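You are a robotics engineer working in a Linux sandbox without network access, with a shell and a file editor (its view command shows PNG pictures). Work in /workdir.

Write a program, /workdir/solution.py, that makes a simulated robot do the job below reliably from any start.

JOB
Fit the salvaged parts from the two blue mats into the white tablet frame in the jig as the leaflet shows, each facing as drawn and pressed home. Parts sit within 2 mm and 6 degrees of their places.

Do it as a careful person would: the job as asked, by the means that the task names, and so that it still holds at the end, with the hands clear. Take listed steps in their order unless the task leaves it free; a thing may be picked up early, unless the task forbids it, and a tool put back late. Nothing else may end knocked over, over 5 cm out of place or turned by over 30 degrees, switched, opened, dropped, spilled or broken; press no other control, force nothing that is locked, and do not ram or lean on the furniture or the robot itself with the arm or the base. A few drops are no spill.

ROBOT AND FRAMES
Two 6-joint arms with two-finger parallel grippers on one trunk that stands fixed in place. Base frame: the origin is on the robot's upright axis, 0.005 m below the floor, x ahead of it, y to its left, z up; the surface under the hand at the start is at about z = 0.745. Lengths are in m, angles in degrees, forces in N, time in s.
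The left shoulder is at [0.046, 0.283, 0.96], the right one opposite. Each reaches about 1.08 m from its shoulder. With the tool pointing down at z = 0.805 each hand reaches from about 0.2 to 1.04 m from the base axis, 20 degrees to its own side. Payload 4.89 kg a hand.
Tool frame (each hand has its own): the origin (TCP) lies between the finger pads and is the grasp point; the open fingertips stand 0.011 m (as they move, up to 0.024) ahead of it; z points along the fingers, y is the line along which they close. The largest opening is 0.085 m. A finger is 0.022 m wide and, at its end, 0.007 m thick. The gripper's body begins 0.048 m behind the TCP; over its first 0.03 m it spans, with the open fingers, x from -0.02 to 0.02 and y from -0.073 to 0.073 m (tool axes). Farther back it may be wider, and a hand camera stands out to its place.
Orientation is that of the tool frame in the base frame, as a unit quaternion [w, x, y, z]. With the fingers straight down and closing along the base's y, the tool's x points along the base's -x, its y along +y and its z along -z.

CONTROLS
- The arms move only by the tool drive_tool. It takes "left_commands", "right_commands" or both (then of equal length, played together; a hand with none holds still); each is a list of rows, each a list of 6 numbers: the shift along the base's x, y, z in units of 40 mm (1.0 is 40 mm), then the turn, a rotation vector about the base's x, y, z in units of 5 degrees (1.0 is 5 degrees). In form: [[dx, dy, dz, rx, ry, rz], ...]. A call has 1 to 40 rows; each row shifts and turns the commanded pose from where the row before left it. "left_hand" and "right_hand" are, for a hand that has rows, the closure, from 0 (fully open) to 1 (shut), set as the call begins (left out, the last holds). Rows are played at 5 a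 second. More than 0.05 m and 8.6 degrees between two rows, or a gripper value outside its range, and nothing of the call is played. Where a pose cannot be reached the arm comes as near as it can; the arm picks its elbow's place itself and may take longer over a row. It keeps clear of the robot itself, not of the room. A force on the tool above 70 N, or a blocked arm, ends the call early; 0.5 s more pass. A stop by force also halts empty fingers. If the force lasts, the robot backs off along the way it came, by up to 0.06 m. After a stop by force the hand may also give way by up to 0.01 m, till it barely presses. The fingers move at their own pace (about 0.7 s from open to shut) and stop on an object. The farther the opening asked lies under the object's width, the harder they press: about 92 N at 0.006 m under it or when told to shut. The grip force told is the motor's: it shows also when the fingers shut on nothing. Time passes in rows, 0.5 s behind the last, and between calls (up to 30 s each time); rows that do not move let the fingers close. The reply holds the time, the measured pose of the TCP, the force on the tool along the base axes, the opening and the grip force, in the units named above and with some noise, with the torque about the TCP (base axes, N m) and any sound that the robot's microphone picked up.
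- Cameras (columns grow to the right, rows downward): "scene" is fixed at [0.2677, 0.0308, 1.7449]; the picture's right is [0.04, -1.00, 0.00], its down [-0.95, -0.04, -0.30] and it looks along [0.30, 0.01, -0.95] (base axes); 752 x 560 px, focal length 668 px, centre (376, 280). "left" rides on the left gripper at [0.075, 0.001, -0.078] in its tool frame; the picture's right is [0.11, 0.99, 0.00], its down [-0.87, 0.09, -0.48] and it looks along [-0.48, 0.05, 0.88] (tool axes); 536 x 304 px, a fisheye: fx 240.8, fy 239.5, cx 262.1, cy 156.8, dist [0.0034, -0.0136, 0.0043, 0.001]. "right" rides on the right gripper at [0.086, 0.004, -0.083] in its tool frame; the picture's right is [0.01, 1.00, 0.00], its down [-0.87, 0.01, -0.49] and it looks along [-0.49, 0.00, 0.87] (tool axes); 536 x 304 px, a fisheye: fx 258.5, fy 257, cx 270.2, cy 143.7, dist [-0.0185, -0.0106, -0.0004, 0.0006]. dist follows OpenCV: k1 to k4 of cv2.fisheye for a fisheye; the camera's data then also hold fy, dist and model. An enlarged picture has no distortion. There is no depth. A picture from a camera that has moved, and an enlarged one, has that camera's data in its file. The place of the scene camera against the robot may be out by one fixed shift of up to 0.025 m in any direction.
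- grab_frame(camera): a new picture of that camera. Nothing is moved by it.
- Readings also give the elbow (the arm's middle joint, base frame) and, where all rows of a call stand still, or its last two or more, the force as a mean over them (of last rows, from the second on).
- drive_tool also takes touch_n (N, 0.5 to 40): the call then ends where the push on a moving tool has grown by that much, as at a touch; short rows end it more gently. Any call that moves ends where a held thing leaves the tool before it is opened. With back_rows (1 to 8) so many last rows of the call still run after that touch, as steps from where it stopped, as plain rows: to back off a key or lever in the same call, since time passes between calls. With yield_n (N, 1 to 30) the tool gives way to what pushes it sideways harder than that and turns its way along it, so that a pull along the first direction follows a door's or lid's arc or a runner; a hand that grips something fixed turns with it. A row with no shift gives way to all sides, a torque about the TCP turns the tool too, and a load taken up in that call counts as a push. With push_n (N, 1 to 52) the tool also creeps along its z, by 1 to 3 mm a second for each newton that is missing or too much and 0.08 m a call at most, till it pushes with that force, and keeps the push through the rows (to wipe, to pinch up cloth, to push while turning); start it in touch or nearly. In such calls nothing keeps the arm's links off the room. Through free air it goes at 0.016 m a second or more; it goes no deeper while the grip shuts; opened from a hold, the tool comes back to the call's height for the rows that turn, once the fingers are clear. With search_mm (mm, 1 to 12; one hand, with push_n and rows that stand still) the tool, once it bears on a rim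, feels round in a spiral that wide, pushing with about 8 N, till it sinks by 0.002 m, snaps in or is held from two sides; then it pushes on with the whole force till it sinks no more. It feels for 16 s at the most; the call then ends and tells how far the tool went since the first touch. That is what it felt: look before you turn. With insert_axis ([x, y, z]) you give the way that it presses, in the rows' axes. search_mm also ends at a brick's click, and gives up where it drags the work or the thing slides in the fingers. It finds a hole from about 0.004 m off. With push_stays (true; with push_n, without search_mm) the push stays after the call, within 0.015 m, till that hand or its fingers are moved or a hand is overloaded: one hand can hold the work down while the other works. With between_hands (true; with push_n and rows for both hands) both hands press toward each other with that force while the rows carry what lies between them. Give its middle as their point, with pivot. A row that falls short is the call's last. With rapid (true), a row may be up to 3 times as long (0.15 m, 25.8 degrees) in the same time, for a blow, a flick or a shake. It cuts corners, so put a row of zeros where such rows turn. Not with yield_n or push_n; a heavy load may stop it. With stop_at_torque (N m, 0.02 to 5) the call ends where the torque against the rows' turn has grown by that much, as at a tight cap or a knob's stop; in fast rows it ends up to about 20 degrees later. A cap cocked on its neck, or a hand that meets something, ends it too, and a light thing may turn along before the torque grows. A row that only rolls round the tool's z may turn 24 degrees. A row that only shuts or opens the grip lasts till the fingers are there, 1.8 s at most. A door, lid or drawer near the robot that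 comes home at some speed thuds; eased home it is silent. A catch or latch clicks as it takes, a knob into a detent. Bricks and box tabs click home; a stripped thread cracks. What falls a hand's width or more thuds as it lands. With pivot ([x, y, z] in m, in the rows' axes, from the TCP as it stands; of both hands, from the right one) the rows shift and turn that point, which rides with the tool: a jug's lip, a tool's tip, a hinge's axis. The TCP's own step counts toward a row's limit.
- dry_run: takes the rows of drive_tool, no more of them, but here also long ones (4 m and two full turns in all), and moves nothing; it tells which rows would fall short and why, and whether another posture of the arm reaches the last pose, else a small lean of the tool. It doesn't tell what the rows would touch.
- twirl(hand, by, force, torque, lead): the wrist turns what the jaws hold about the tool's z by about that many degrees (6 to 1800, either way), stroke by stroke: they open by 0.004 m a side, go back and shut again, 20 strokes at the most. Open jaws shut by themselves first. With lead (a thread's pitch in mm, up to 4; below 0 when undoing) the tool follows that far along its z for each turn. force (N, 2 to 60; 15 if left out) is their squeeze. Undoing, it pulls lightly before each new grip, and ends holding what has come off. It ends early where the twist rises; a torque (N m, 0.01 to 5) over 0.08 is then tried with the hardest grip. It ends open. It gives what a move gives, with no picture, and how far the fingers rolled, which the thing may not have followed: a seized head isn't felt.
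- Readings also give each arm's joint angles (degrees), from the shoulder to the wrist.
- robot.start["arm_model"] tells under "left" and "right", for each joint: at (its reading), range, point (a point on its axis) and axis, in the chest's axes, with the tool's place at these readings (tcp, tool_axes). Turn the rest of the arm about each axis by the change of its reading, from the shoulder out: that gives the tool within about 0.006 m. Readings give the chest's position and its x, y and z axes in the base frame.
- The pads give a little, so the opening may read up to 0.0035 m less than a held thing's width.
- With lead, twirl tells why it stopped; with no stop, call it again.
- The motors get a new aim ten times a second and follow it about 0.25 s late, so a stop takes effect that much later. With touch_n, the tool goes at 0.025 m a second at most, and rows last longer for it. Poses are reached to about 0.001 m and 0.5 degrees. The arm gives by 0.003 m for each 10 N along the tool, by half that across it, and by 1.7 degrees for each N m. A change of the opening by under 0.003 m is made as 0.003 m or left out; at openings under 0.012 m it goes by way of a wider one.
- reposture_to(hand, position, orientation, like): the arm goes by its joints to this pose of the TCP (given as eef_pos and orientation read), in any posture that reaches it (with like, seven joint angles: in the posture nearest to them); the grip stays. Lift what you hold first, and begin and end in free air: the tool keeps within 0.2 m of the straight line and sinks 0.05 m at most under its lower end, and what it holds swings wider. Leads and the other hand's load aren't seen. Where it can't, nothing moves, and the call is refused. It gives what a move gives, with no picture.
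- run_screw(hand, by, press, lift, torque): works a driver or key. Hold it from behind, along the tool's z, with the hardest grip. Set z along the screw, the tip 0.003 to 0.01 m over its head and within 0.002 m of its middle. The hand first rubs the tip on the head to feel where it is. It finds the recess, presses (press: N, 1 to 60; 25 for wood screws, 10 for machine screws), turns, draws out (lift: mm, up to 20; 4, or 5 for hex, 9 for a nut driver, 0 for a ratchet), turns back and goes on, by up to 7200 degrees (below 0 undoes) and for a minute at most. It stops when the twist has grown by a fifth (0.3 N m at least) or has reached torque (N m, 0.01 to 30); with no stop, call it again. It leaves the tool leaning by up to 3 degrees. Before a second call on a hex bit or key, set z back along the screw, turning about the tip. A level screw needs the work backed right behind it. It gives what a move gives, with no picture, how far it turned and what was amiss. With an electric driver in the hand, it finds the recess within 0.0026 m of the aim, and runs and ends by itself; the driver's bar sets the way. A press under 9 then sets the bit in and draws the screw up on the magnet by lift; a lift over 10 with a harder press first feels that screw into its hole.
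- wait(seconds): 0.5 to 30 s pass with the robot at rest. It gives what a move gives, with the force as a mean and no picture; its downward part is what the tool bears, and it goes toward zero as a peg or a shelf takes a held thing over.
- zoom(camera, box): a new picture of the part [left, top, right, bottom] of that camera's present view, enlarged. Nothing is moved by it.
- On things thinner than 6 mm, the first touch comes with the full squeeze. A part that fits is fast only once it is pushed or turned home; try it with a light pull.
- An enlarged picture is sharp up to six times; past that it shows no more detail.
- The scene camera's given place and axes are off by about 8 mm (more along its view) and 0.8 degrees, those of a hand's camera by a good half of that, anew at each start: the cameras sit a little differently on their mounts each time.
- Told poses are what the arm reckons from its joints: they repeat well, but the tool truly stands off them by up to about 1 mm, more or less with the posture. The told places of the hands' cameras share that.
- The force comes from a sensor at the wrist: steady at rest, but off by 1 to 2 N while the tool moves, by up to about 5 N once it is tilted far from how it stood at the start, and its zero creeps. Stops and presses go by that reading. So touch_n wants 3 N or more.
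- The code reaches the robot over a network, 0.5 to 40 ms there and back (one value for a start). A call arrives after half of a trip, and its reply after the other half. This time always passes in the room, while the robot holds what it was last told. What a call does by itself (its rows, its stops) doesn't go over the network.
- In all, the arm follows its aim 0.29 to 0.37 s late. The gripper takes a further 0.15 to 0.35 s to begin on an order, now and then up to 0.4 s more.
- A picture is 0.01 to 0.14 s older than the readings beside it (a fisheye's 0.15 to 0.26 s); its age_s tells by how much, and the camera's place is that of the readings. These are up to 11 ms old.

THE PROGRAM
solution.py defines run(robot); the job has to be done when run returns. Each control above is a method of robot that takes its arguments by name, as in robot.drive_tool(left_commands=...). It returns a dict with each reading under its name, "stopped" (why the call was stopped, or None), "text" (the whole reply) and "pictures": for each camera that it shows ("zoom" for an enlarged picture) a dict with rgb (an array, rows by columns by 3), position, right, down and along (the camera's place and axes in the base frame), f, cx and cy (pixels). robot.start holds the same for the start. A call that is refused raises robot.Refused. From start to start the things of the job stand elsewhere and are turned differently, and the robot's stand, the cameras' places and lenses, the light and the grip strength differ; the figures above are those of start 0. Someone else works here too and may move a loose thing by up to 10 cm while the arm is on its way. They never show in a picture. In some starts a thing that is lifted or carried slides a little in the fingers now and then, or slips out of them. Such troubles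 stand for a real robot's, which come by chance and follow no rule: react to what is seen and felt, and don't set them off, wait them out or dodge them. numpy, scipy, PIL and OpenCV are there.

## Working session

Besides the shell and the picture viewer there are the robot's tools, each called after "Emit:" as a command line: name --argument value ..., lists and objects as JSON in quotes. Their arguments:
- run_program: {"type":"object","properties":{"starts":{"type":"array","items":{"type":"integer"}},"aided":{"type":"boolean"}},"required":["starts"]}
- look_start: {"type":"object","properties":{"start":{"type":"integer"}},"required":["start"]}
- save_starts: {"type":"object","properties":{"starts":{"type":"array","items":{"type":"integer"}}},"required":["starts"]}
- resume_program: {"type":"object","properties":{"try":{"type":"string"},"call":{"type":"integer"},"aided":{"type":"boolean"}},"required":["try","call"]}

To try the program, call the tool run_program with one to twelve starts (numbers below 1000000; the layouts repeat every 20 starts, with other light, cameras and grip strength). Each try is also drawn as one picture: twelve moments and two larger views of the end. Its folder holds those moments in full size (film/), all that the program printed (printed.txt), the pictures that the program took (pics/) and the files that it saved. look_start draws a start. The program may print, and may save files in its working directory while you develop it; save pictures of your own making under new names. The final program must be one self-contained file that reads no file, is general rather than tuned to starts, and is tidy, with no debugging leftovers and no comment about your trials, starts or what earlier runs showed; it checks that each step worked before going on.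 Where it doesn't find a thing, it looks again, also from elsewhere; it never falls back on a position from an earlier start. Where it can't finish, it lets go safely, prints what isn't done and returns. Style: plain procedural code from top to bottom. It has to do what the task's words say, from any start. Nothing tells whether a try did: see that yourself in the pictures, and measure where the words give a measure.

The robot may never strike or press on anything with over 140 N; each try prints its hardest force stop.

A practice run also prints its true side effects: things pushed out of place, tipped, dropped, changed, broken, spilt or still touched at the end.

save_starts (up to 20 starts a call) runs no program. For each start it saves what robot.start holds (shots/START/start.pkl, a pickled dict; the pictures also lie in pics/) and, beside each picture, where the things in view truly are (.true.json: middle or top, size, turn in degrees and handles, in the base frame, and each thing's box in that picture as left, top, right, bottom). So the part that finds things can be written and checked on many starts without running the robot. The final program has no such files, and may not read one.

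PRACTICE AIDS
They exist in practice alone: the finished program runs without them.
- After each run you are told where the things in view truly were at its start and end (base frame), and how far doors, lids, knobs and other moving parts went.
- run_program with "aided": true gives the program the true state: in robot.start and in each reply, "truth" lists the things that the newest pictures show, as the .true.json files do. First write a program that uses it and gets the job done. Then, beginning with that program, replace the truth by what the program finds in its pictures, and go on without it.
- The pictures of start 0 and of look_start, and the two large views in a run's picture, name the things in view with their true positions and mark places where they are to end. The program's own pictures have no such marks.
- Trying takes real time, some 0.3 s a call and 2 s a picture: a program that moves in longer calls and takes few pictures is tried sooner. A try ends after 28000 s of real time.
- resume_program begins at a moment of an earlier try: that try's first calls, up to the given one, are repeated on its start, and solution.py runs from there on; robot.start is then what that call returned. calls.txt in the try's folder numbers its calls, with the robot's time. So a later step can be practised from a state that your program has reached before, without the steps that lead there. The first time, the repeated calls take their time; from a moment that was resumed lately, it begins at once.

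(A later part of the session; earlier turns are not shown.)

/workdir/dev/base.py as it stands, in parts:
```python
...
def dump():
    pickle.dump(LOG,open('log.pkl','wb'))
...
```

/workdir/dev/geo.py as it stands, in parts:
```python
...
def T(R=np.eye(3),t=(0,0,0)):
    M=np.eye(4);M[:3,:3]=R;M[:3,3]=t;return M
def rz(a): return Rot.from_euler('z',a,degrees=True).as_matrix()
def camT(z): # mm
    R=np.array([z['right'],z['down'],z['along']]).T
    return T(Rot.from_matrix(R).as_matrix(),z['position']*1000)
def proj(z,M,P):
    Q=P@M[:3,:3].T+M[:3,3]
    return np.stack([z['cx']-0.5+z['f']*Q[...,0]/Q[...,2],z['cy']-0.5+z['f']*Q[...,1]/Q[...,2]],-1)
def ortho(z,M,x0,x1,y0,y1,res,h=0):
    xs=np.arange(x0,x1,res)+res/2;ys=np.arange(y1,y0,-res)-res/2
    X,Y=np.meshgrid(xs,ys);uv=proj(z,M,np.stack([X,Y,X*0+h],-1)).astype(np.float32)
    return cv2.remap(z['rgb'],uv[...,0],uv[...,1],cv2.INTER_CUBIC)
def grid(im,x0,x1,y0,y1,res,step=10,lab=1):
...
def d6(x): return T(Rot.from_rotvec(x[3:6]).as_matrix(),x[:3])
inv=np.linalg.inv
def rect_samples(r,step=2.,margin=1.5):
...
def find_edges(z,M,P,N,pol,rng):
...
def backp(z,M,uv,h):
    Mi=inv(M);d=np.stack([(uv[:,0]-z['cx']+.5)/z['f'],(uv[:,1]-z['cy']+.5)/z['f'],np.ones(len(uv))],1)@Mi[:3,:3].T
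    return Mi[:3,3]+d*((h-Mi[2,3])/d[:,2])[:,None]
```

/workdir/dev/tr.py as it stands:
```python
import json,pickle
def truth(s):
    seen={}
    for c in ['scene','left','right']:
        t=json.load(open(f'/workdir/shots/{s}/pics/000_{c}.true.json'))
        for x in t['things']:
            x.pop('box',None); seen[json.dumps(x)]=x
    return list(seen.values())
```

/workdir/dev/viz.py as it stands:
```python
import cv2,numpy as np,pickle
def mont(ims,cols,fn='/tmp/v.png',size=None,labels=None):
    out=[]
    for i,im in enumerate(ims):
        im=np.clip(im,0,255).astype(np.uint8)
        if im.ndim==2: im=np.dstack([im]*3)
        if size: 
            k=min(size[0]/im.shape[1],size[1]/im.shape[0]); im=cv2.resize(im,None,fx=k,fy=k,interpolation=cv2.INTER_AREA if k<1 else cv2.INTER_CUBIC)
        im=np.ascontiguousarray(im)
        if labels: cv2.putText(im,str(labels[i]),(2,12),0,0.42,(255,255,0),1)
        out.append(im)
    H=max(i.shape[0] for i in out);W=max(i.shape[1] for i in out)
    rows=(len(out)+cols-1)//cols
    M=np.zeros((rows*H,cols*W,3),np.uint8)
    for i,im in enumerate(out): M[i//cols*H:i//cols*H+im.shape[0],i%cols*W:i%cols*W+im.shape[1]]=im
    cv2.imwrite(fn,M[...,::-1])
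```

```bash
cd /workdir/dev && cat > fit2.py <<'EOF'
from geo import *
import warnings;warnings.simplefilter('ignore')
L=pickle.load(open('../runs/005_start0/log.pkl','rb'))
R={'plate':[-0.6,19.08,160.9,113.9,1,1.5],'main':[-13,-57,120,28,1,7.5],'teal':[82,-57,40,20,1,6],'spkL':[-102,-16,20,40,1,6],'spkR':[104,-8,20,40,1,6],
'jack':[-103,-61,16,9.6,1,3.5],'aerial':[-93,30,12,24,1,4],'cam':[-99,66,11,11,1,3.5],'narrow':[96,68,26,10,1,3.8],'buzz':[104,38,13,13,1,4],
'h1':[88.86,-35.9,7.65,7.65,1,1.5],'h2':[-114.56,17.93,2.6,11.95,1,1.2],'h3':[-112.04,-43.9,5.65,3.68,1,1.2]}
for i,x in enumerate((-41,41)):
    for j,y in enumerate((-12,20,52)):R[f's{i}{j}']=[x,y,48.1,8.15,-1,1.5]
S=np.vstack([np.c_[np.full(len(s),r[4]),s] for r in R.values() for s in [rect_samples(r,1.5,r[5])]])
pol=S[:,0];P=np.c_[S[:,2:4],0*pol];N=np.c_[S[:,4:6],0*pol]
F=T(rz(-93.25)*0.9802,[676.4,6.5,759.5])
out={}
for h in('right','left'):
    V=[z for z in L if z['hand']==h and z['tag'].split()[0] in('frame','wide')]
    x=np.zeros(13);x[:3]=[.7,1.6,-8] if h=='right' else 0
    HE=lambda x,z:inv(camT(z)@d6(x[:6]))@F@d6(x[6:12])@T(np.eye(3)*(1+x[12]))
    for VV,rngs in((V[:6],(6,4,3,2,1.2,1)),(V,(3,2,1.2,1)),(V,(1.5,1,1))):
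        for z in VV:
            M=HE(x,z)
            for rng in rngs:
                ok,off,b=find_edges(z,M,P,N,pol,rng)
                uv=proj(z,M,(P+off[:,None]*N)[ok])
                r=least_squares(lambda x:((backp(z,M@d6(x),uv,0)-P[ok])*N[ok]).sum(1),np.zeros(6),loss='cauchy',f_scale=0.1*rng,x_scale=[1,1,1,.01,.01,.01])
                M=M@d6(r.x)
            z['M']=M;z['obs']=(ok,uv);z['med']=np.median(abs(r.fun))
        r=least_squares(lambda x:np.concatenate([((backp(z,HE(x,z),z['obs'][1],0)-P[z['obs'][0]])*N[z['obs'][0]]).sum(1) for z in VV]),x,x_scale='jac',loss='soft_l1',f_scale=0.3);x=r.x
        print(h,np.round(r.x[:3],2),np.round(np.degrees(r.x[3:6]),2),np.round(r.x[6:9],2),np.round(np.degrees(r.x[9:12]),2),r.x[12:],np.median(abs(r.fun)))
    for z in V:
        tip=np.r_[z['tcp']*1000+z['tool'][:,2]*24,1];tc=inv(camT(z)@d6(x[:6]))@tip
        a=inv(HE(x,z));b=inv(z['M'])
        print(z['tag'],z['obs'][0].sum(),round(z['med'],3),np.round((a@tc-b@tc)[:3],2),np.round(Rot.from_matrix(a[:3,:3]@b[:3,:3].T).as_rotvec(degrees=True),2))
    out[h]=x
for i,z in enumerate(L):
    z.pop('g',None)
    if z['tag'].startswith('seat'):z['M']=L[i-1]['M']
    z['C']=camT(z)@d6(out[z['hand']][:6])
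pickle.dump((L,out),open('L5.pkl','wb'))
EOF
time python3 fit2.py
```

```text
right [ 0.41  1.87 -7.43] [ 0.24  0.2  -0.1 ] [ 0.09 -0.06 -0.8 ] [-0.02 -0.03  0.14] [0.00035102] 0.083714464542334
right [ 0.51  2.   -7.2 ] [0.27 0.17 0.13] [ 0.08 -0.04 -0.85] [-0.02 -0.02 -0.09] [-0.00033894] 0.09915482749720184
right [ 0.51  2.   -7.2 ] [0.27 0.17 0.13] [ 0.08 -0.04 -0.85] [-0.02 -0.02 -0.09] [-0.00033932] 0.09915594975518838
frame 1223 0.046 [ 0.63  0.11 -0.11] [-0.03  0.11 -0.02]
frame 1196 0.049 [0.18 0.13 0.03] [-0.01  0.04  0.02]
frame 1233 0.043 [ 0.11  0.02 -0.06] [-0.    0.06 -0.02]
frame 1230 0.046 [ 0.18 -0.03 -0.11] [0.   0.07 0.06]
frame 1229 0.047 [ 0.09 -0.11  0.19] [0.02 0.03 0.03]
frame 1131 0.051 [-0.07 -0.02 -0.11] [-0.01  0.06 -0.03]
wide main1 549 0.041 [ 0.27 -0.09 -0.06] [0.04 0.03 0.07]
wide teal 419 0.041 [ 0.03 -0.13 -0.18] [0.06 0.02 0.06]
wide spkR 495 0.036 [ 0.05 -0.11 -0.03] [0.07 0.05 0.06]
wide narrow 366 0.032 [ 0.11  0.23 -0.24] [0.15 0.11 0.04]
wide buzz 438 0.03 [ 0.03 -0.17  0.  ] [0.1  0.15 0.04]
wide bat 875 0.038 [-0.09  0.17  0.31] [0.03 0.04 0.04]
wide main1 857 0.044 [ 0.16  0.05 -0.13] [0.02 0.05 0.01]
wide teal 675 0.047 [ 0.13 -0.07 -0.19] [-0.    0.03  0.03]
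wide spkR 521 0.036 [-0.01  0.04  0.13] [0.03 0.03 0.04]
wide narrow 375 0.032 [-0.07 -0.05 -0.03] [0.1  0.1  0.05]
wide buzz 462 0.034 [-0.2  -0.01 -0.03] [0.02 0.05 0.05]
wide bat 946 0.04 [ 0.36 -0.13  0.16] [0.01 0.08 0.01]
wide main1 797 0.045 [ 0.23  0.17 -0.03] [-0.04  0.04  0.  ]
wide teal 658 0.041 [ 0.09  0.03 -0.13] [-0.05  0.05  0.03]
wide spkR 848 0.043 [ 0.04 -0.19 -0.04] [0.02 0.03 0.03]
wide narrow 590 0.041 [-0.22  0.16 -0.03] [0.01 0.04 0.02]
wide buzz 736 0.041 [-0.18  0.09  0.2 ] [ 0.02 -0.01  0.03]
wide bat 855 0.038 [ 0.16  0.03 -0.04] [-0.01  0.1   0.03]
left [ 2.8  -0.18  3.47] [ 0.35 -0.26  0.37] [-0.49  0.74  0.  ] [ 0.02  0.03 -0.34] [0.00010044] 0.08769516619700246
left [ 2.65 -0.04  3.64] [ 0.39 -0.22  0.02] [-0.48  0.72 -0.05] [0.03 0.01 0.  ] [-0.00078956] 0.09708491572908429
left [ 2.65 -0.04  3.64] [ 0.39 -0.22  0.02] [-0.48  0.72 -0.05] [0.03 0.01 0.  ] [-0.00078914] 0.09712092463482591
frame 1219 0.065 [-0.11  0.43  0.14] [-0.13 -0.    0.01]
frame 1190 0.077 [0.07 0.03 0.22] [-0.   -0.08 -0.01]
frame 1228 0.068 [-0.06 -0.24  0.14] [ 0.09 -0.03 -0.03]
frame 1230 0.063 [-0.16  0.11  0.08] [-0.04 -0.05 -0.  ]
frame 1226 0.062 [0.06 0.16 0.2 ] [-0.07  0.07  0.03]
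frame 1131 0.067 [-0.22  0.15 -0.03] [-0.1  -0.05 -0.05]
wide main0 636 0.052 [ 0.06 -0.12  0.19] [-0.11  0.06 -0.01]
wide spkL 694 0.055 [-0.05  0.1  -0.  ] [-0.02  0.1  -0.03]
wide jack 480 0.047 [ 0.15  0.24 -0.15] [-0.08  0.03 -0.  ]
wide aerial 762 0.053 [0.03 0.03 0.06] [-0.02  0.05 -0.02]
wide cam 518 0.053 [0.07 0.11 0.02] [-0.02  0.04 -0.03]
wide key 562 0.049 [0.33 0.13 0.15] [-0.04  0.11 -0.02]
wide main0 690 0.053 [ 0.11 -0.07  0.11] [-0.07 -0.04 -0.07]
wide spkL 541 0.049 [0.01 0.13 0.06] [-0.03 -0.04 -0.05]
wide jack 561 0.054 [-0.05  0.17  0.16] [-0.11 -0.08 -0.03]
wide aerial 465 0.045 [-0.02 -0.2  -0.08] [-0.08 -0.02 -0.02]
wide cam 290 0.043 [ 0.06 -0.01  0.19] [-0.01 -0.06 -0.04]
wide key 288 0.04 [-0.22 -0.44 -0.32] [-0.11  0.05 -0.05]
wide main0 421 0.045 [ 0.07 -0.01  0.03] [ 0.02  0.08 -0.07]
wide spkL 458 0.044 [ 0.13  0.   -0.03] [ 0.17  0.05 -0.05]
wide jack 286 0.046 [ 0.16 -0.14  0.34] [ 0.05  0.06 -0.05]
wide aerial 494 0.043 [ 0.08 -0.45  0.27] [ 0.29  0.08 -0.08]
wide cam 340 0.04 [ 0.05 -0.03  0.3 ] [ 0.21  0.02 -0.05]
wide key 302 0.038 [ 0.1  -0.05 -0.04] [ 0.16  0.05 -0.01]
real	0m14.085s
user	0m14.867s
sys	0m0.474s
```

```bash
cd /workdir/dev && cat > seats.py <<'EOF'
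from geo import *
L,out=pickle.load(open('L5.pkl','rb'))
SEATS={'teal':(82,-57,40,20),'spkL':(-102,-16,20,40),'jack':(-103,-61,16,9.6),'cam':(-99,66,11,11),'narrow':(96,68,26,10),'key':(-121,46,4,21),'aerial':(-93,30,12,24),'buzz':(104,38,13,13),'spkR':(104,-8,20,40),'main1':(-13,-57,120,28),'bat':(41,20,56,100)}
ims=[]
for n in('key','narrow'):
    s=SEATS[n];B=(s[0]-18,s[0]+18,s[1]-18,s[1]+18,0.07)
    for z in L:
        if z['tag']=='seat '+n:
            im=ortho(z,z['M'],*B).astype(float);im=np.clip((im-20)*235/(np.percentile(im,99)-20),0,255).astype(np.uint8)
            ims.append(grid(im,*B,step=5))
mont(ims,3,'/tmp/a.png')
# plane sweep on bracket corners
def sweep(V,Ms,B,hs):
    sc=[]
    for h in hs:
        I=[ortho(z,M,*B,h=h).mean(2).astype(np.float32) for z,M in zip(V,Ms)]
        I=[cv2.GaussianBlur(a,(0,0),1.5)-cv2.GaussianBlur(a,(0,0),4) for a in I];I=[a/np.linalg.norm(a) for a in I]
        sc.append(((sum(I)**2).sum()-len(I))/len(I)/(len(I)-1))
    sc=np.array(sc);return [(round(float(hs[i]),2),round(float(sc[i]),2)) for i in range(1,len(hs)-1) if sc[i]>sc[i-1] and sc[i]>sc[i+1] and sc[i]>0.5*sc.max()]
for n,s in SEATS.items():
    V=[z for z in L if z['tag']=='seat '+n]
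    cx,cy=s[0]+(s[2]/2-1)*(-1 if n=='bat' else 1),s[1]-s[3]/2+1
    print(n,sweep(V,[z['M'] for z in V],(cx-4,cx+4,cy-4,cy+4,0.08),np.arange(-1,6,0.1)))
V=[z for z in L if z['tag']=='seat narrow'];print('rim',sweep(V,[z['M'] for z in V],(112,126,70,86,0.08),np.arange(-3,7,0.1)))
EOF
python3 seats.py
```

```text
teal [(1.9, 0.78)]
spkL [(1.9, 0.78)]
jack [(1.9, 0.63)]
cam [(1.9, 0.63)]
narrow [(1.9, 0.73)]
key [(-0.1, 0.28), (1.7, 0.21), (4.2, 0.34)]
aerial [(1.9, 0.67)]
buzz [(1.9, 0.72)]
spkR [(1.9, 0.83)]
main1 [(1.8, 0.81)]
bat [(2.0, 0.87)]
rim [(4.3, 0.82)]
```

View /tmp/a.png

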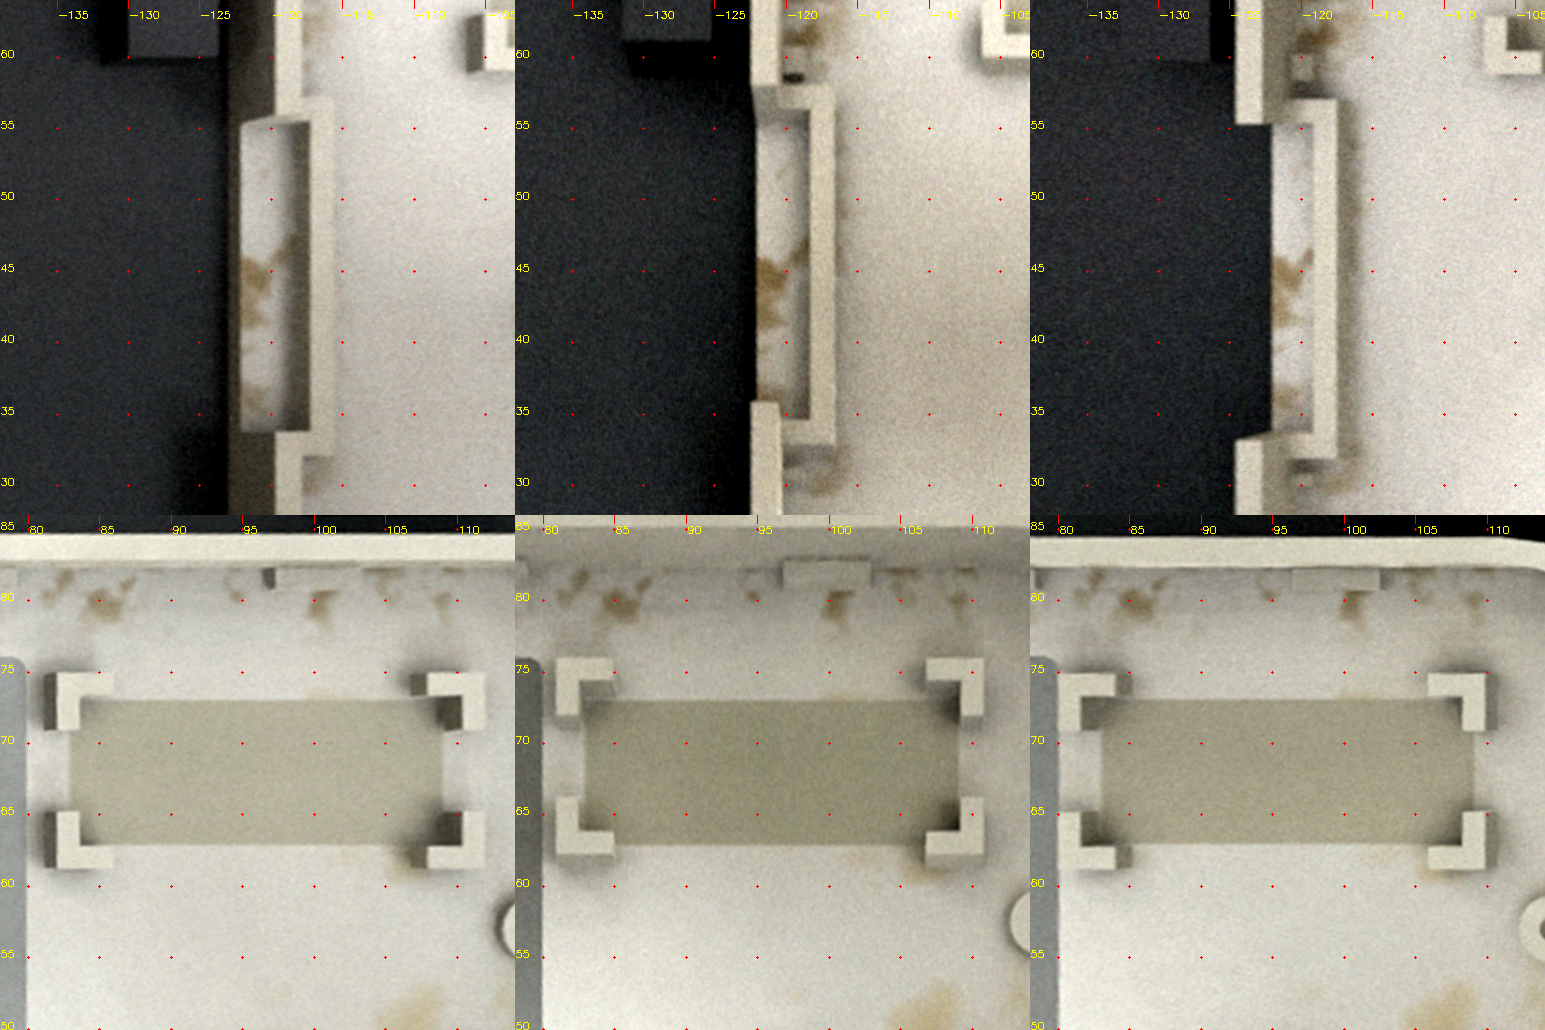

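```bash
cd /workdir/dev && python3 -c "
from geo import *
L,out=pickle.load(open('L5.pkl','rb'))
def br(a,g=1.5): return np.clip(a*g,0,255)
ims=[]
for i in (5,6,8,9,11,12,13,14,10,2):
    V=[z for z in L if z['tag'].startswith(f'part {i} ')]
    z=V[1 if i not in(14,10) else 0];uv=proj(z,inv(z['C']),z['aim']*1000).astype(int)
    r=195 if i in(5,8,2) else 150 if i in(6,13,14,10) else 100
    a=cv2.getRectSubPix(z['rgb'],(2*r,int(1.6*r)),tuple(map(float,uv)))
    ims.append(br(a))
mont(ims,4,'/tmp/a.png',size=(420,336))
V=[z for z in L if z['tag']=='sub 4']
mont([br(z['rgb'],1.7) for z in V[3:6]]+[br(z['rgb'],2) for z in L if z['tag'] in('fing 0.35','fing 0.8','fing 1') and z['hand']=='right'],3,'/tmp/b.png')
"
```

```text
(no output)
```

View /tmp/a.png

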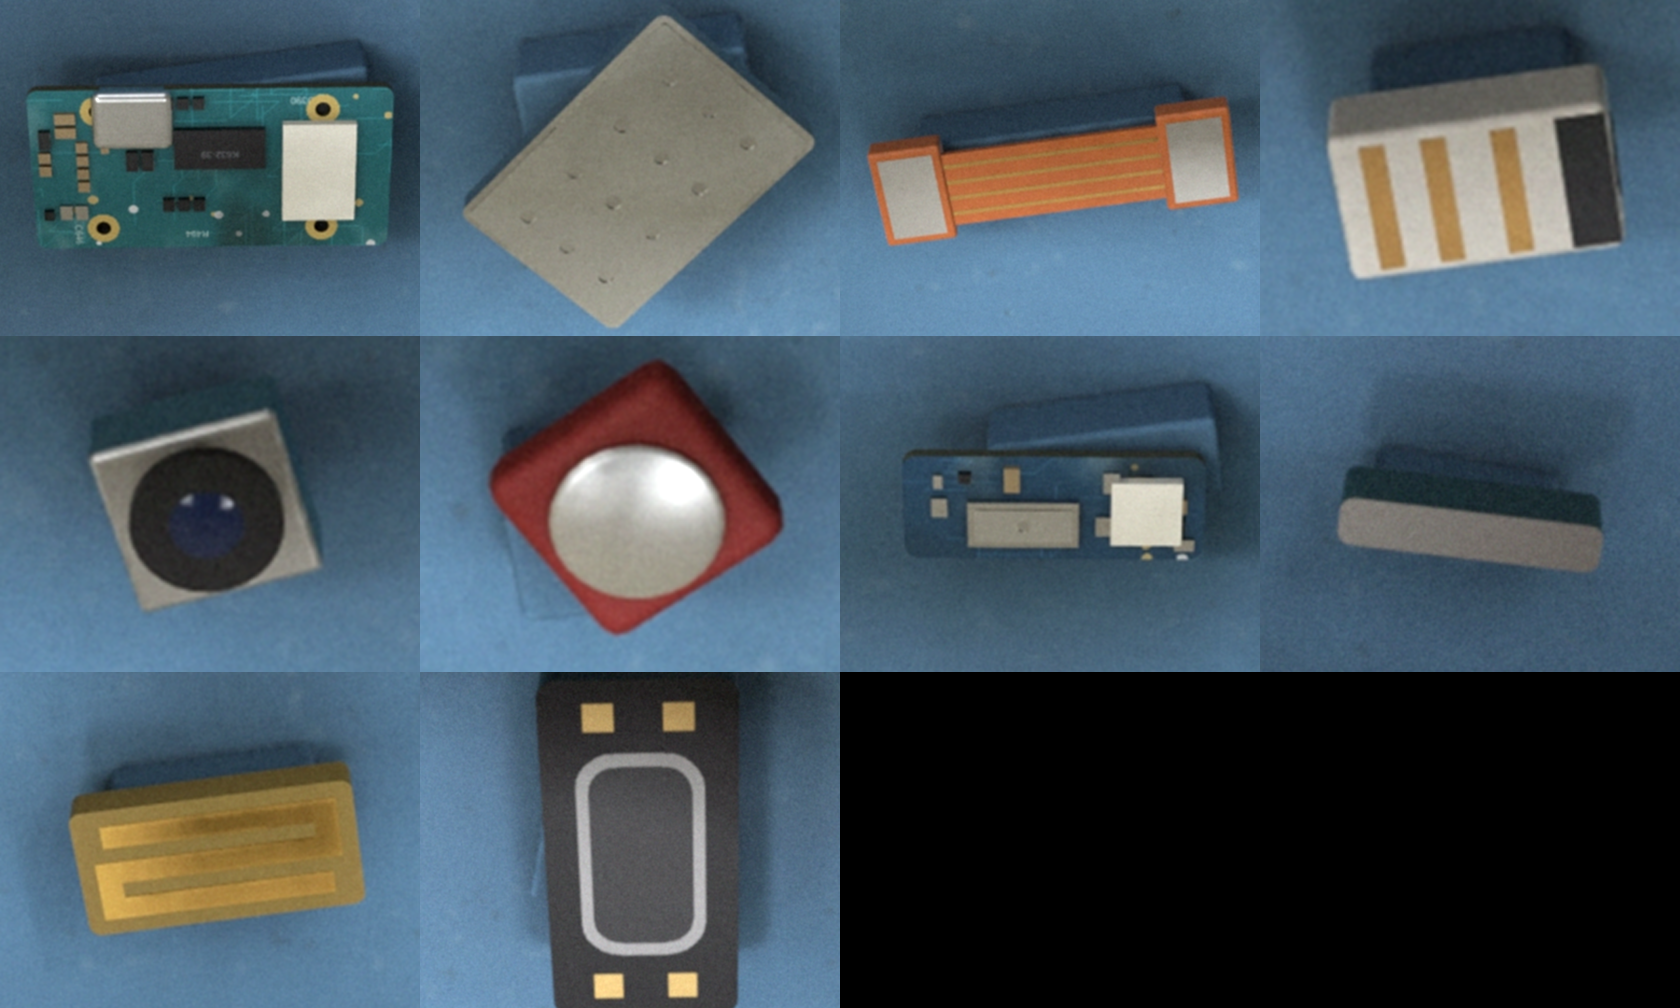

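View /tmp/b.png

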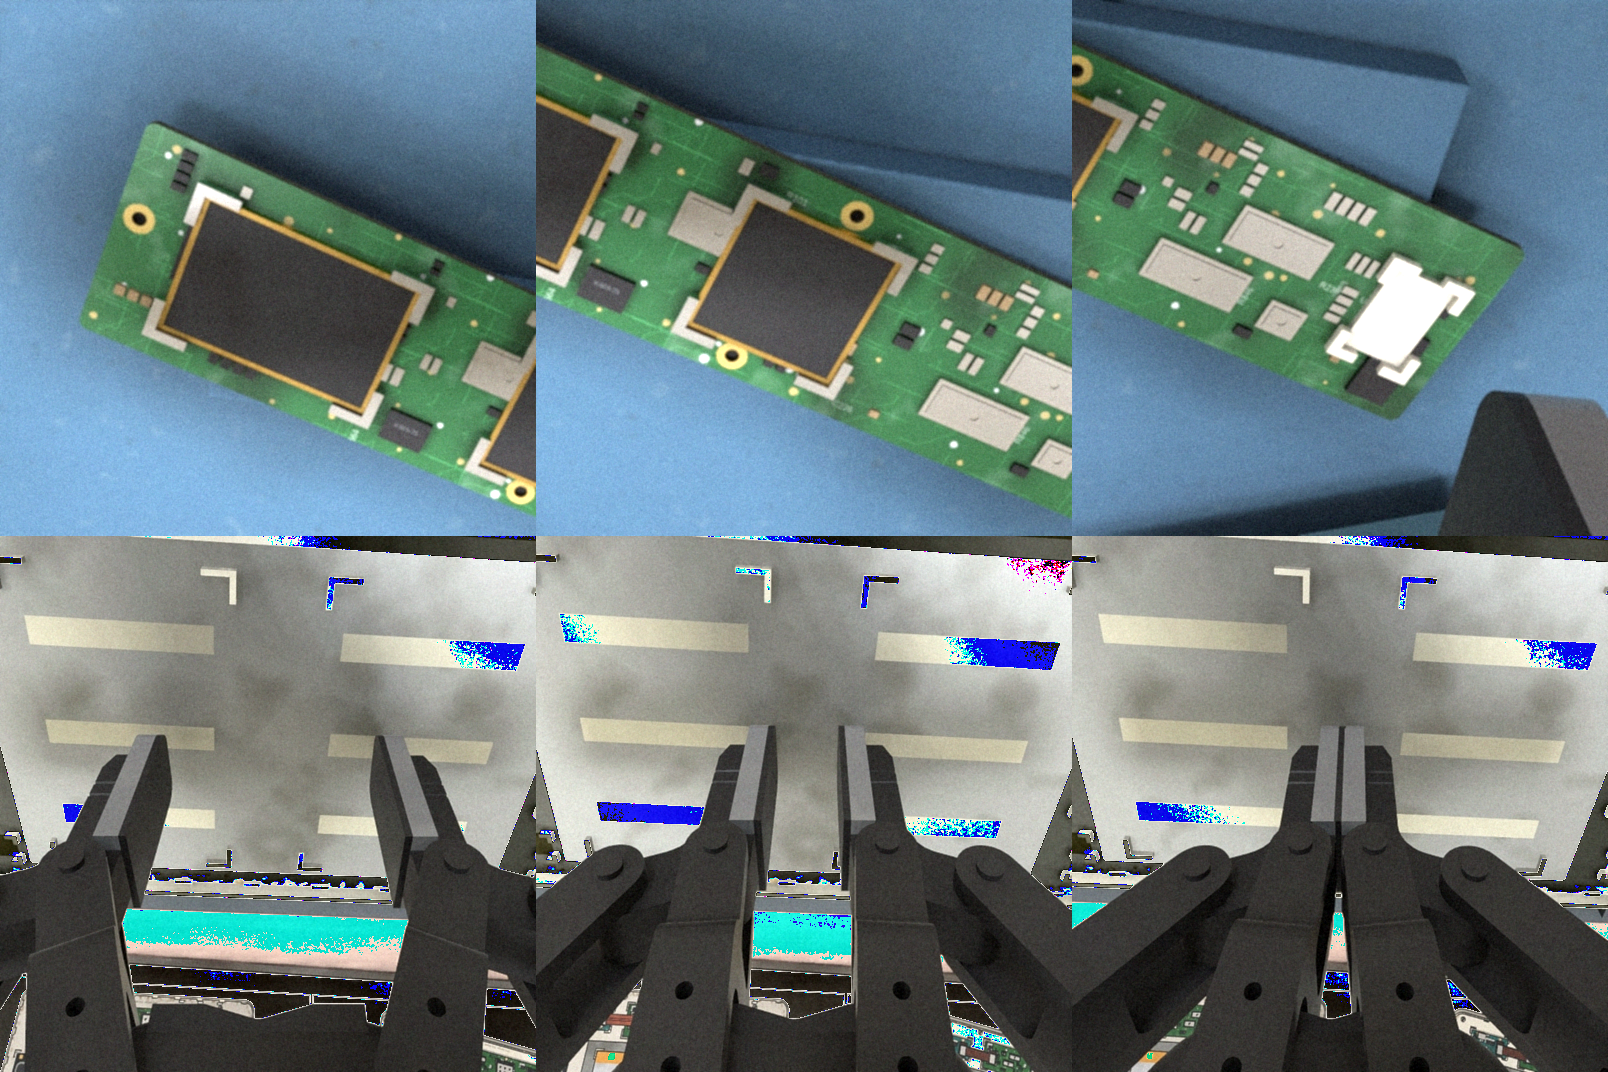

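```bash
cd /workdir/dev && cat > parts1.py <<'EOF'
from geo import *
from tr import truth
import json
L,out=pickle.load(open('L5.pkl','rb'))
L4=pickle.load(open('../runs/004_start0/log.pkl','rb'))[12:]
for z in L4:z['C']=camT(z)@d6(out[z['hand']][:6])
TH=json.load(open('../shots/0/pics/000_scene.true.json'))['things']
SZ={0:(56,100),1:(56,100),2:(20,40),3:(20,40),4:(120,28),5:(40,20),6:(26,18),7:(18,18),8:(40,12),9:(16,9.6),10:(12,24),11:(11,11),12:(13,13),13:(26,10),14:(4,21)}
s=0.9797
def cedges(z,M,P,N,rng):
    if 'c' not in z: z['c']=cv2.GaussianBlur(z['rgb'].astype(np.float32),(0,0),0.8)
    n=41;t=np.linspace(-rng,rng,n);Tn=np.stack([-N[:,1],N[:,0],0*N[:,0]],1);prof=0
    for a in(-.4,-.2,0,.2,.4):
        uv=proj(z,M,P[:,None]+t[None,:,None]*N[:,None]+a*Tn[:,None])
        prof=prof+np.stack([ndi.map_coordinates(z['c'][...,c],[uv[...,1],uv[...,0]],order=3,cval=np.nan,prefilter=False) for c in range(3)],-1)/5
    g=np.linalg.norm(np.gradient(prof,axis=1),axis=2)/(t[1]-t[0])
    ok=np.isfinite(g).all(1);g=np.nan_to_num(g)
    k=g.argmax(1);ok&=(k>0)&(k<n-1);k=np.clip(k,1,n-2);i=np.arange(len(k))
    a,b,c=g[i,k-1],g[i,k],g[i,k+1]
    return ok&(b>15),t[k]+(t[1]-t[0])*0.5*(a-c)/np.minimum(a-2*b+c,-1e-9),b
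def sweep(V,Ms,B,hs):
    sc=[]
    for h in hs:
        I=[ortho(z,M,*B,h=h).astype(np.float32) for z,M in zip(V,Ms)]
        I=[cv2.GaussianBlur(a,(0,0),1.5)-cv2.GaussianBlur(a,(0,0),4) for a in I];I=[a/np.linalg.norm(a) for a in I]
        sc.append(((sum(I)**2).sum()-len(I))/len(I)/(len(I)-1))
    sc=np.array(sc);return sorted([(round(float(sc[i]),2),round(float(hs[i]),2)) for i in range(1,len(hs)-1) if sc[i]>sc[i-1] and sc[i]>sc[i+1] and sc[i]>0.5*sc.max()])[::-1]
if __name__=='__main__':
  PP={};ims=[]
  for i,sz in SZ.items():
    t=TH[i];top=[z for z in L4 if np.allclose(z['aim'],t['centre'])][0]
    V=[z for z in L if z['tag'].startswith(f'part {i} ')]+[top]
    W=T(rz(t['yaw'])*s,np.r_[np.array(t['centre'][:2])*1000,756])
    B=(-sz[0]/2-1,sz[0]/2+1,-sz[1]/2-1,sz[1]/2+1,0.1 if max(sz)<50 else 0.25)
    sw=sweep(V,[inv(z['C'])@W for z in V],B,np.arange(-2,8,0.1))
    W=W@T(t=[0,0,sw[0][1]])
    S=rect_samples([0,0,*sz],0.7,min(2,sz[0]/2-.4))
    if i==8:S=S[abs(S[:,1])>13.5]
    P=np.c_[S[:,1:3],0*S[:,0]];N=np.c_[S[:,3:5],0*S[:,0]]
    g=np.zeros(2)
    for rng in(2,1.5,1,0.8):
        M=inv(top['C'])@W;ok,off,b=cedges(top,M,P,N,rng);uv=proj(top,M,(P+off[:,None]*N)[ok])
        r=least_squares(lambda x:((backp(top,M@d6([x[0],x[1],0,0,0,x[2]]),uv,0)-P[ok])*N[ok]).sum(1)-abs(N[ok,:2])@x[3:]/2,np.zeros(5),loss='cauchy',f_scale=0.2*rng)
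        W=W@d6([r.x[0],r.x[1],0,0,0,r.x[2]])
    print(i,t['name'],sw,'size',np.round(sz+r.x[3:],2),np.round(W[:3,3],2),t['foot_top_z'])
    PP[i]=(W,V)
  for z in L+L4:z.pop('c',None)
  pickle.dump(PP,open('PP.pkl','wb'))
  def show(i,B,step,z=None):
    W,V=PP[i];z=z or V[3];return grid(np.clip(ortho(z,inv(z['C'])@W,*B)*1.3,0,255).astype(np.uint8),*B,step=step)
  mont([show(i,(-22,22,-13,13,0.07),2) for i in(5,8,13,10,9,6,11,12,7)],3,'/tmp/a.png')
  tm=[z for z in L if z['tag']=='top main']
  mont([show(4,(-22+40*k,22+40*k,-16,16,0.07),2,tm[k+1]) for k in(-1,0,1)]+[show(2,(-12,12,-22,22,0.097),2),show(1,(-32,32,-54,54,0.237),10)],3,'/tmp/b.png')
EOF
python3 parts1.py
```

```text
0 flat tablet battery [(0.86, 4.8)] size [ 56.17 100.14] [741.8  346.67 760.7 ] [0.756, 0.76]
1 flat tablet battery [(0.58, 4.6)] size [ 56.3  100.38] [740.94 238.54 760.51] [0.756, 0.76]
2 black tablet speaker [(0.46, 5.7)] size [20.01 40.01] [564.29 373.76 761.58] [0.756, 0.761]
3 black tablet speaker [(0.84, 5.6)] size [20.07 40.09] [555.76 302.17 761.49] [0.756, 0.761]
4 green main board [(0.65, 3.8)] size [119.5   27.99] [638.94 292.67 759.72] [0.756, 0.76]
5 teal charging board [(0.49, 3.5)] size [39.98 20.02] [ 709.59 -237.86  759.43] [0.757, 0.76]
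6 long shield can [(0.44, 3.4)] size [26.1 18.1] [ 639.   -235.47  759.33] [0.757, 0.759]
7 square shield can [(0.57, 3.3)] size [18.11 18.11] [ 641.72 -303.07  759.23] [0.757, 0.759]
8 orange flex link [(0.46, 3.6)] size [40. 12.] [ 567.27 -256.3   759.53] [0.757, 0.76]
9 white headphone jack [(0.55, 6.3)] size [15.95  9.47] [ 501.95 -266.6   762.17] [0.757, 0.762]
10 gold aerial block [(0.51, 4.5)] size [10.58 24.06] [ 655.67 -363.26  760.41] [0.757, 0.76]
11 camera module [(0.4, 5.8)] size [10.41 10.53] [ 578.55 -349.35  761.68] [0.757, 0.763]
12 red buzzer motor [(0.28, 5.8)] size [12.94 12.92] [ 509.75 -341.56  761.68] [0.757, 0.762]
13 narrow blue board [(0.5, 3.4)] size [26.    8.56] [ 724.32 -332.86  759.33] [0.757, 0.76]
14 grey side key [(0.25, 5.0), (0.22, 6.0), (0.2, 6.6), (0.15, 1.2), (0.14, 0.5)] size [ 4.34 21.2 ] [548.27 237.11 760.9 ] [0.756, 0.761]
```

View /tmp/a.png

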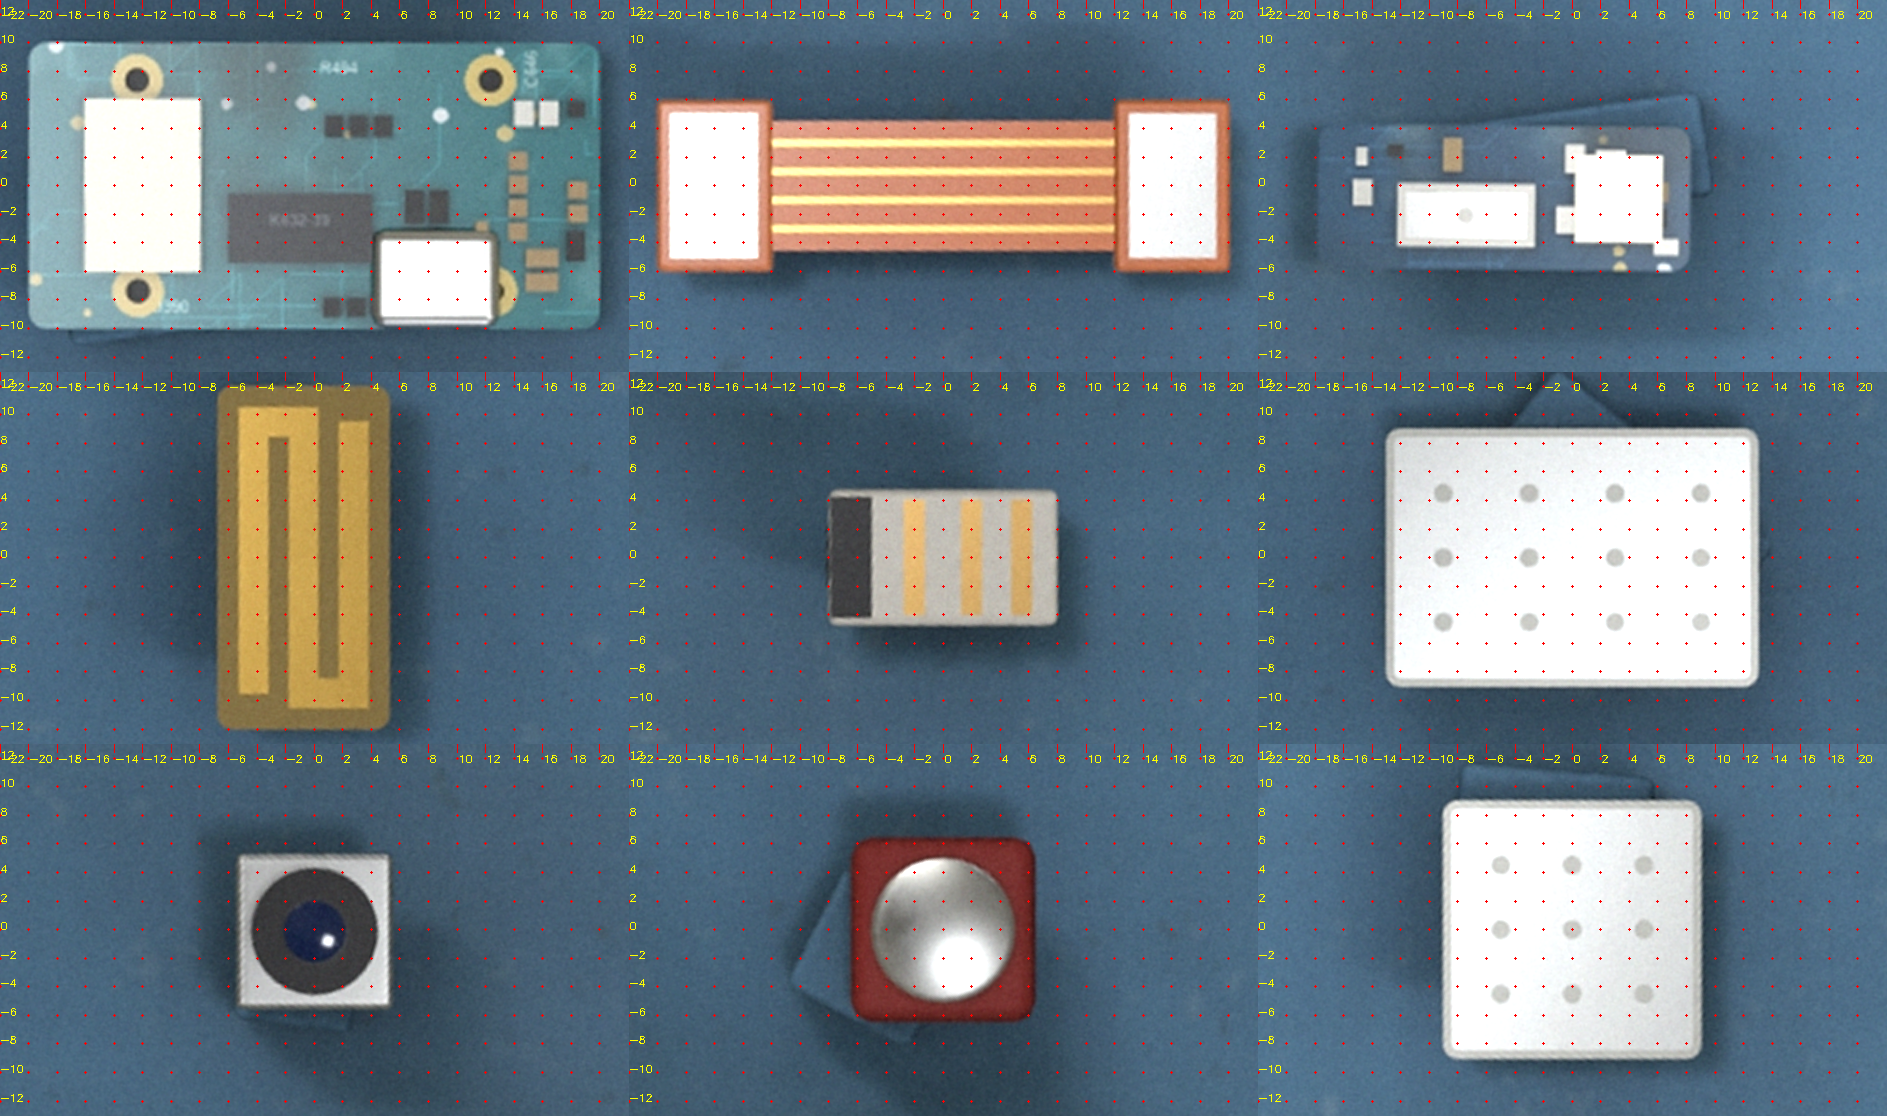

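View /tmp/b.png

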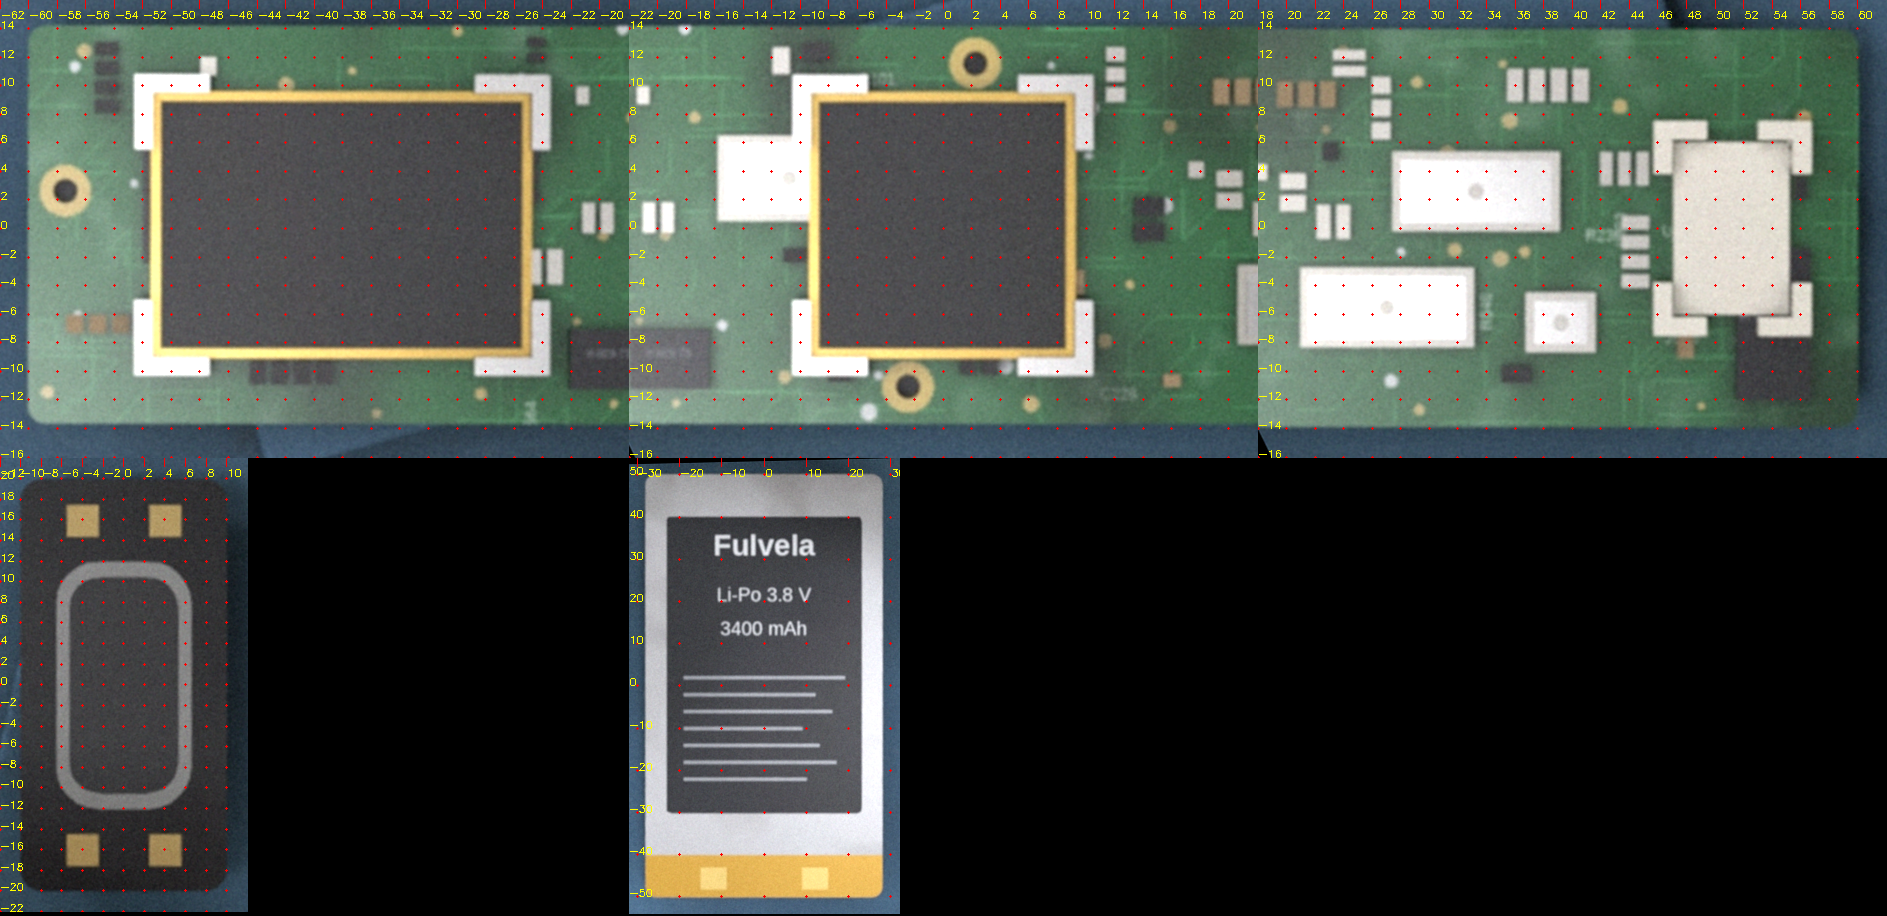

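```bash
cd /workdir/dev && cat > parts2.py <<'EOF'
from parts1 import *
PP=pickle.load(open('PP.pkl','rb'))
PP[13]=(PP[13][0]@T(t=[-4.75,-1.0,0]),PP[13][1]);PP[10]=(PP[10][0]@T(t=[-0.75,0,0]),PP[10][1])
def sw(i,name,x,y,r,V=None,ry=None):
    W,V0=PP[i];V=V or V0;ry=ry or r
    o=sweep(V,[inv(z['C'])@W for z in V],(x-r,x+r,y-ry,y+ry,0.07),np.arange(-4,3,0.05))
    print(i,name,[(a,round(W[2,3]+b*s,2)) for a,b in o[:3]])
sw(5,'ring',12.3,7.3,2);sw(5,'dot',8.8,4.8,1.5);sw(5,'conn',-12,0,5,ry=7);sw(5,'chip',-1,-2.5,3,ry=1);sw(5,'usb',8.5,-6.5,4.5)
sw(13,'conn',8,0,4);sw(13,'can',-2.7,-1.2,5.5,ry=3);sw(13,'corner',-12.5,-4.5,2)
sw(8,'strip',0,0,8,ry=3.8);sw(8,'end',16,0,3.6,ry=5.6)
sw(11,'lens',0,0,2.6);sw(11,'barrel',0,0,3.9);sw(11,'corner',5,5,1.3);sw(12,'disc',0,0,5.4);sw(12,'corner',6,6,1.4)
sub=[z for z in L if z['tag']=='sub 4'];tm=[z for z in L if z['tag']=='top main']
VV=lambda k:sub[k::3]+[tm[k]]
sw(4,'ring',-57.4,2.6,2,VV(0));sw(4,'gold',-51,0,1,VV(0),4);sw(4,'goldy',-38,9.2,6,VV(0),1);sw(4,'brk',-52.6,10.8,1,VV(0));sw(4,'brk',-23.6,-10.4,1,VV(0))
sw(4,'ring',2.2,11.6,1.8,VV(1));sw(4,'goldx',9,0,1,VV(1),4);sw(4,'brk',10.5,10.8,1,VV(1))
sw(4,'shield',27,-5.5,6.5,VV(2),3.3);sw(4,'pad',47,0,1,VV(2),3);sw(4,'brk',56.8,7.5,1,VV(2));sw(4,'brk',45.8,-7.5,1,VV(2));sw(4,'dots',35,-2,2,VV(2),1)
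# side views: rectify on vertical plane of the face toward the camera
ims=[]
for i in(5,13,8,6,9,10,11,12,14,2,1,4):
    W,V=PP[i];sz=SZ[i];best=None
    for z in (V[:3] if i!=4 else VV(2)[:3]):
        c=(inv(W)@z['C'])[:3,3]
        for k in range(4):
            n=rz(90*k)@[0,-1,0]
            if best is None or n@c>best[0]:best=(n@c,z,k)
    _,z,k=best
    A=W@T(rz(90*k))@T(np.array([[1,0,0],[0,0,-1],[0,1,0]]),[0,-sz[(k+1)%2]/2,0])
    e=sz[k%2]/2
    if i==4 and k==2:e=-52
    z0=W[2,3]-(756.7 if z['hand']=='right' else 756.7)
    A=A@T(t=[0,-z0/s,0])
    B=(e-11,e+3,-3,8,0.035)
    im=ortho(z,inv(z['C'])@A,*B);im=(255*(im/np.percentile(im,99.5))**0.6).clip(0,255).astype(np.uint8)
    ims.append(grid(im,*B,step=1))
mont(ims,4,'/tmp/a.png')
pickle.dump({i:PP[i][0] for i in PP},open('PW.pkl','wb'))
EOF
python3 parts2.py | sed 's/np.float64//g'
```

```text
5 ring [(0.83, (759.18))]
5 dot [(0.86, (759.18))]
5 conn [(0.71, (760.16))]
5 chip [(0.75, (760.02))]
5 usb [(0.35, (759.67))]
13 conn [(0.45, (759.43))]
13 can [(0.54, (759.14)), (0.33, (760.6))]
13 corner [(0.12, (758.4)), (0.07, (757.03))]
8 strip [(0.49, (759.28))]
8 end [(0.54, (759.92))]
11 lens [(0.29, (759.67))]
11 barrel [(0.31, (762.61))]
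11 corner [(0.42, (761.54))]
12 disc [(0.3, (761.63))]
12 corner [(0.34, (758.01))]
4 ring [(0.67, (758.25))]
4 gold [(0.75, (759.48)), (0.46, (760.75))]
4 goldy [(0.59, (759.09))]
4 brk [(0.45, (760.26))]
4 brk [(0.53, (760.21))]
4 ring [(0.63, (758.3))]
4 goldx [(0.71, (759.62))]
4 brk [(0.47, (760.26))]
4 shield [(0.42, (758.99))]
4 pad [(0.79, (759.48))]
4 brk [(0.59, (760.31))]
4 brk [(0.38, (760.11))]
4 dots [(0.48, (758.2))]/workdir/dev/parts2.py:33: RuntimeWarning: invalid value encountered in divide
  im=ortho(z,inv(z['C'])@A,*B);im=(255*(im/np.percentile(im,99.5))**0.6).clip(0,255).astype(np.uint8)
/workdir/dev/parts2.py:33: RuntimeWarning: invalid value encountered in cast
  im=ortho(z,inv(z['C'])@A,*B);im=(255*(im/np.percentile(im,99.5))**0.6).clip(0,255).astype(np.uint8)
```

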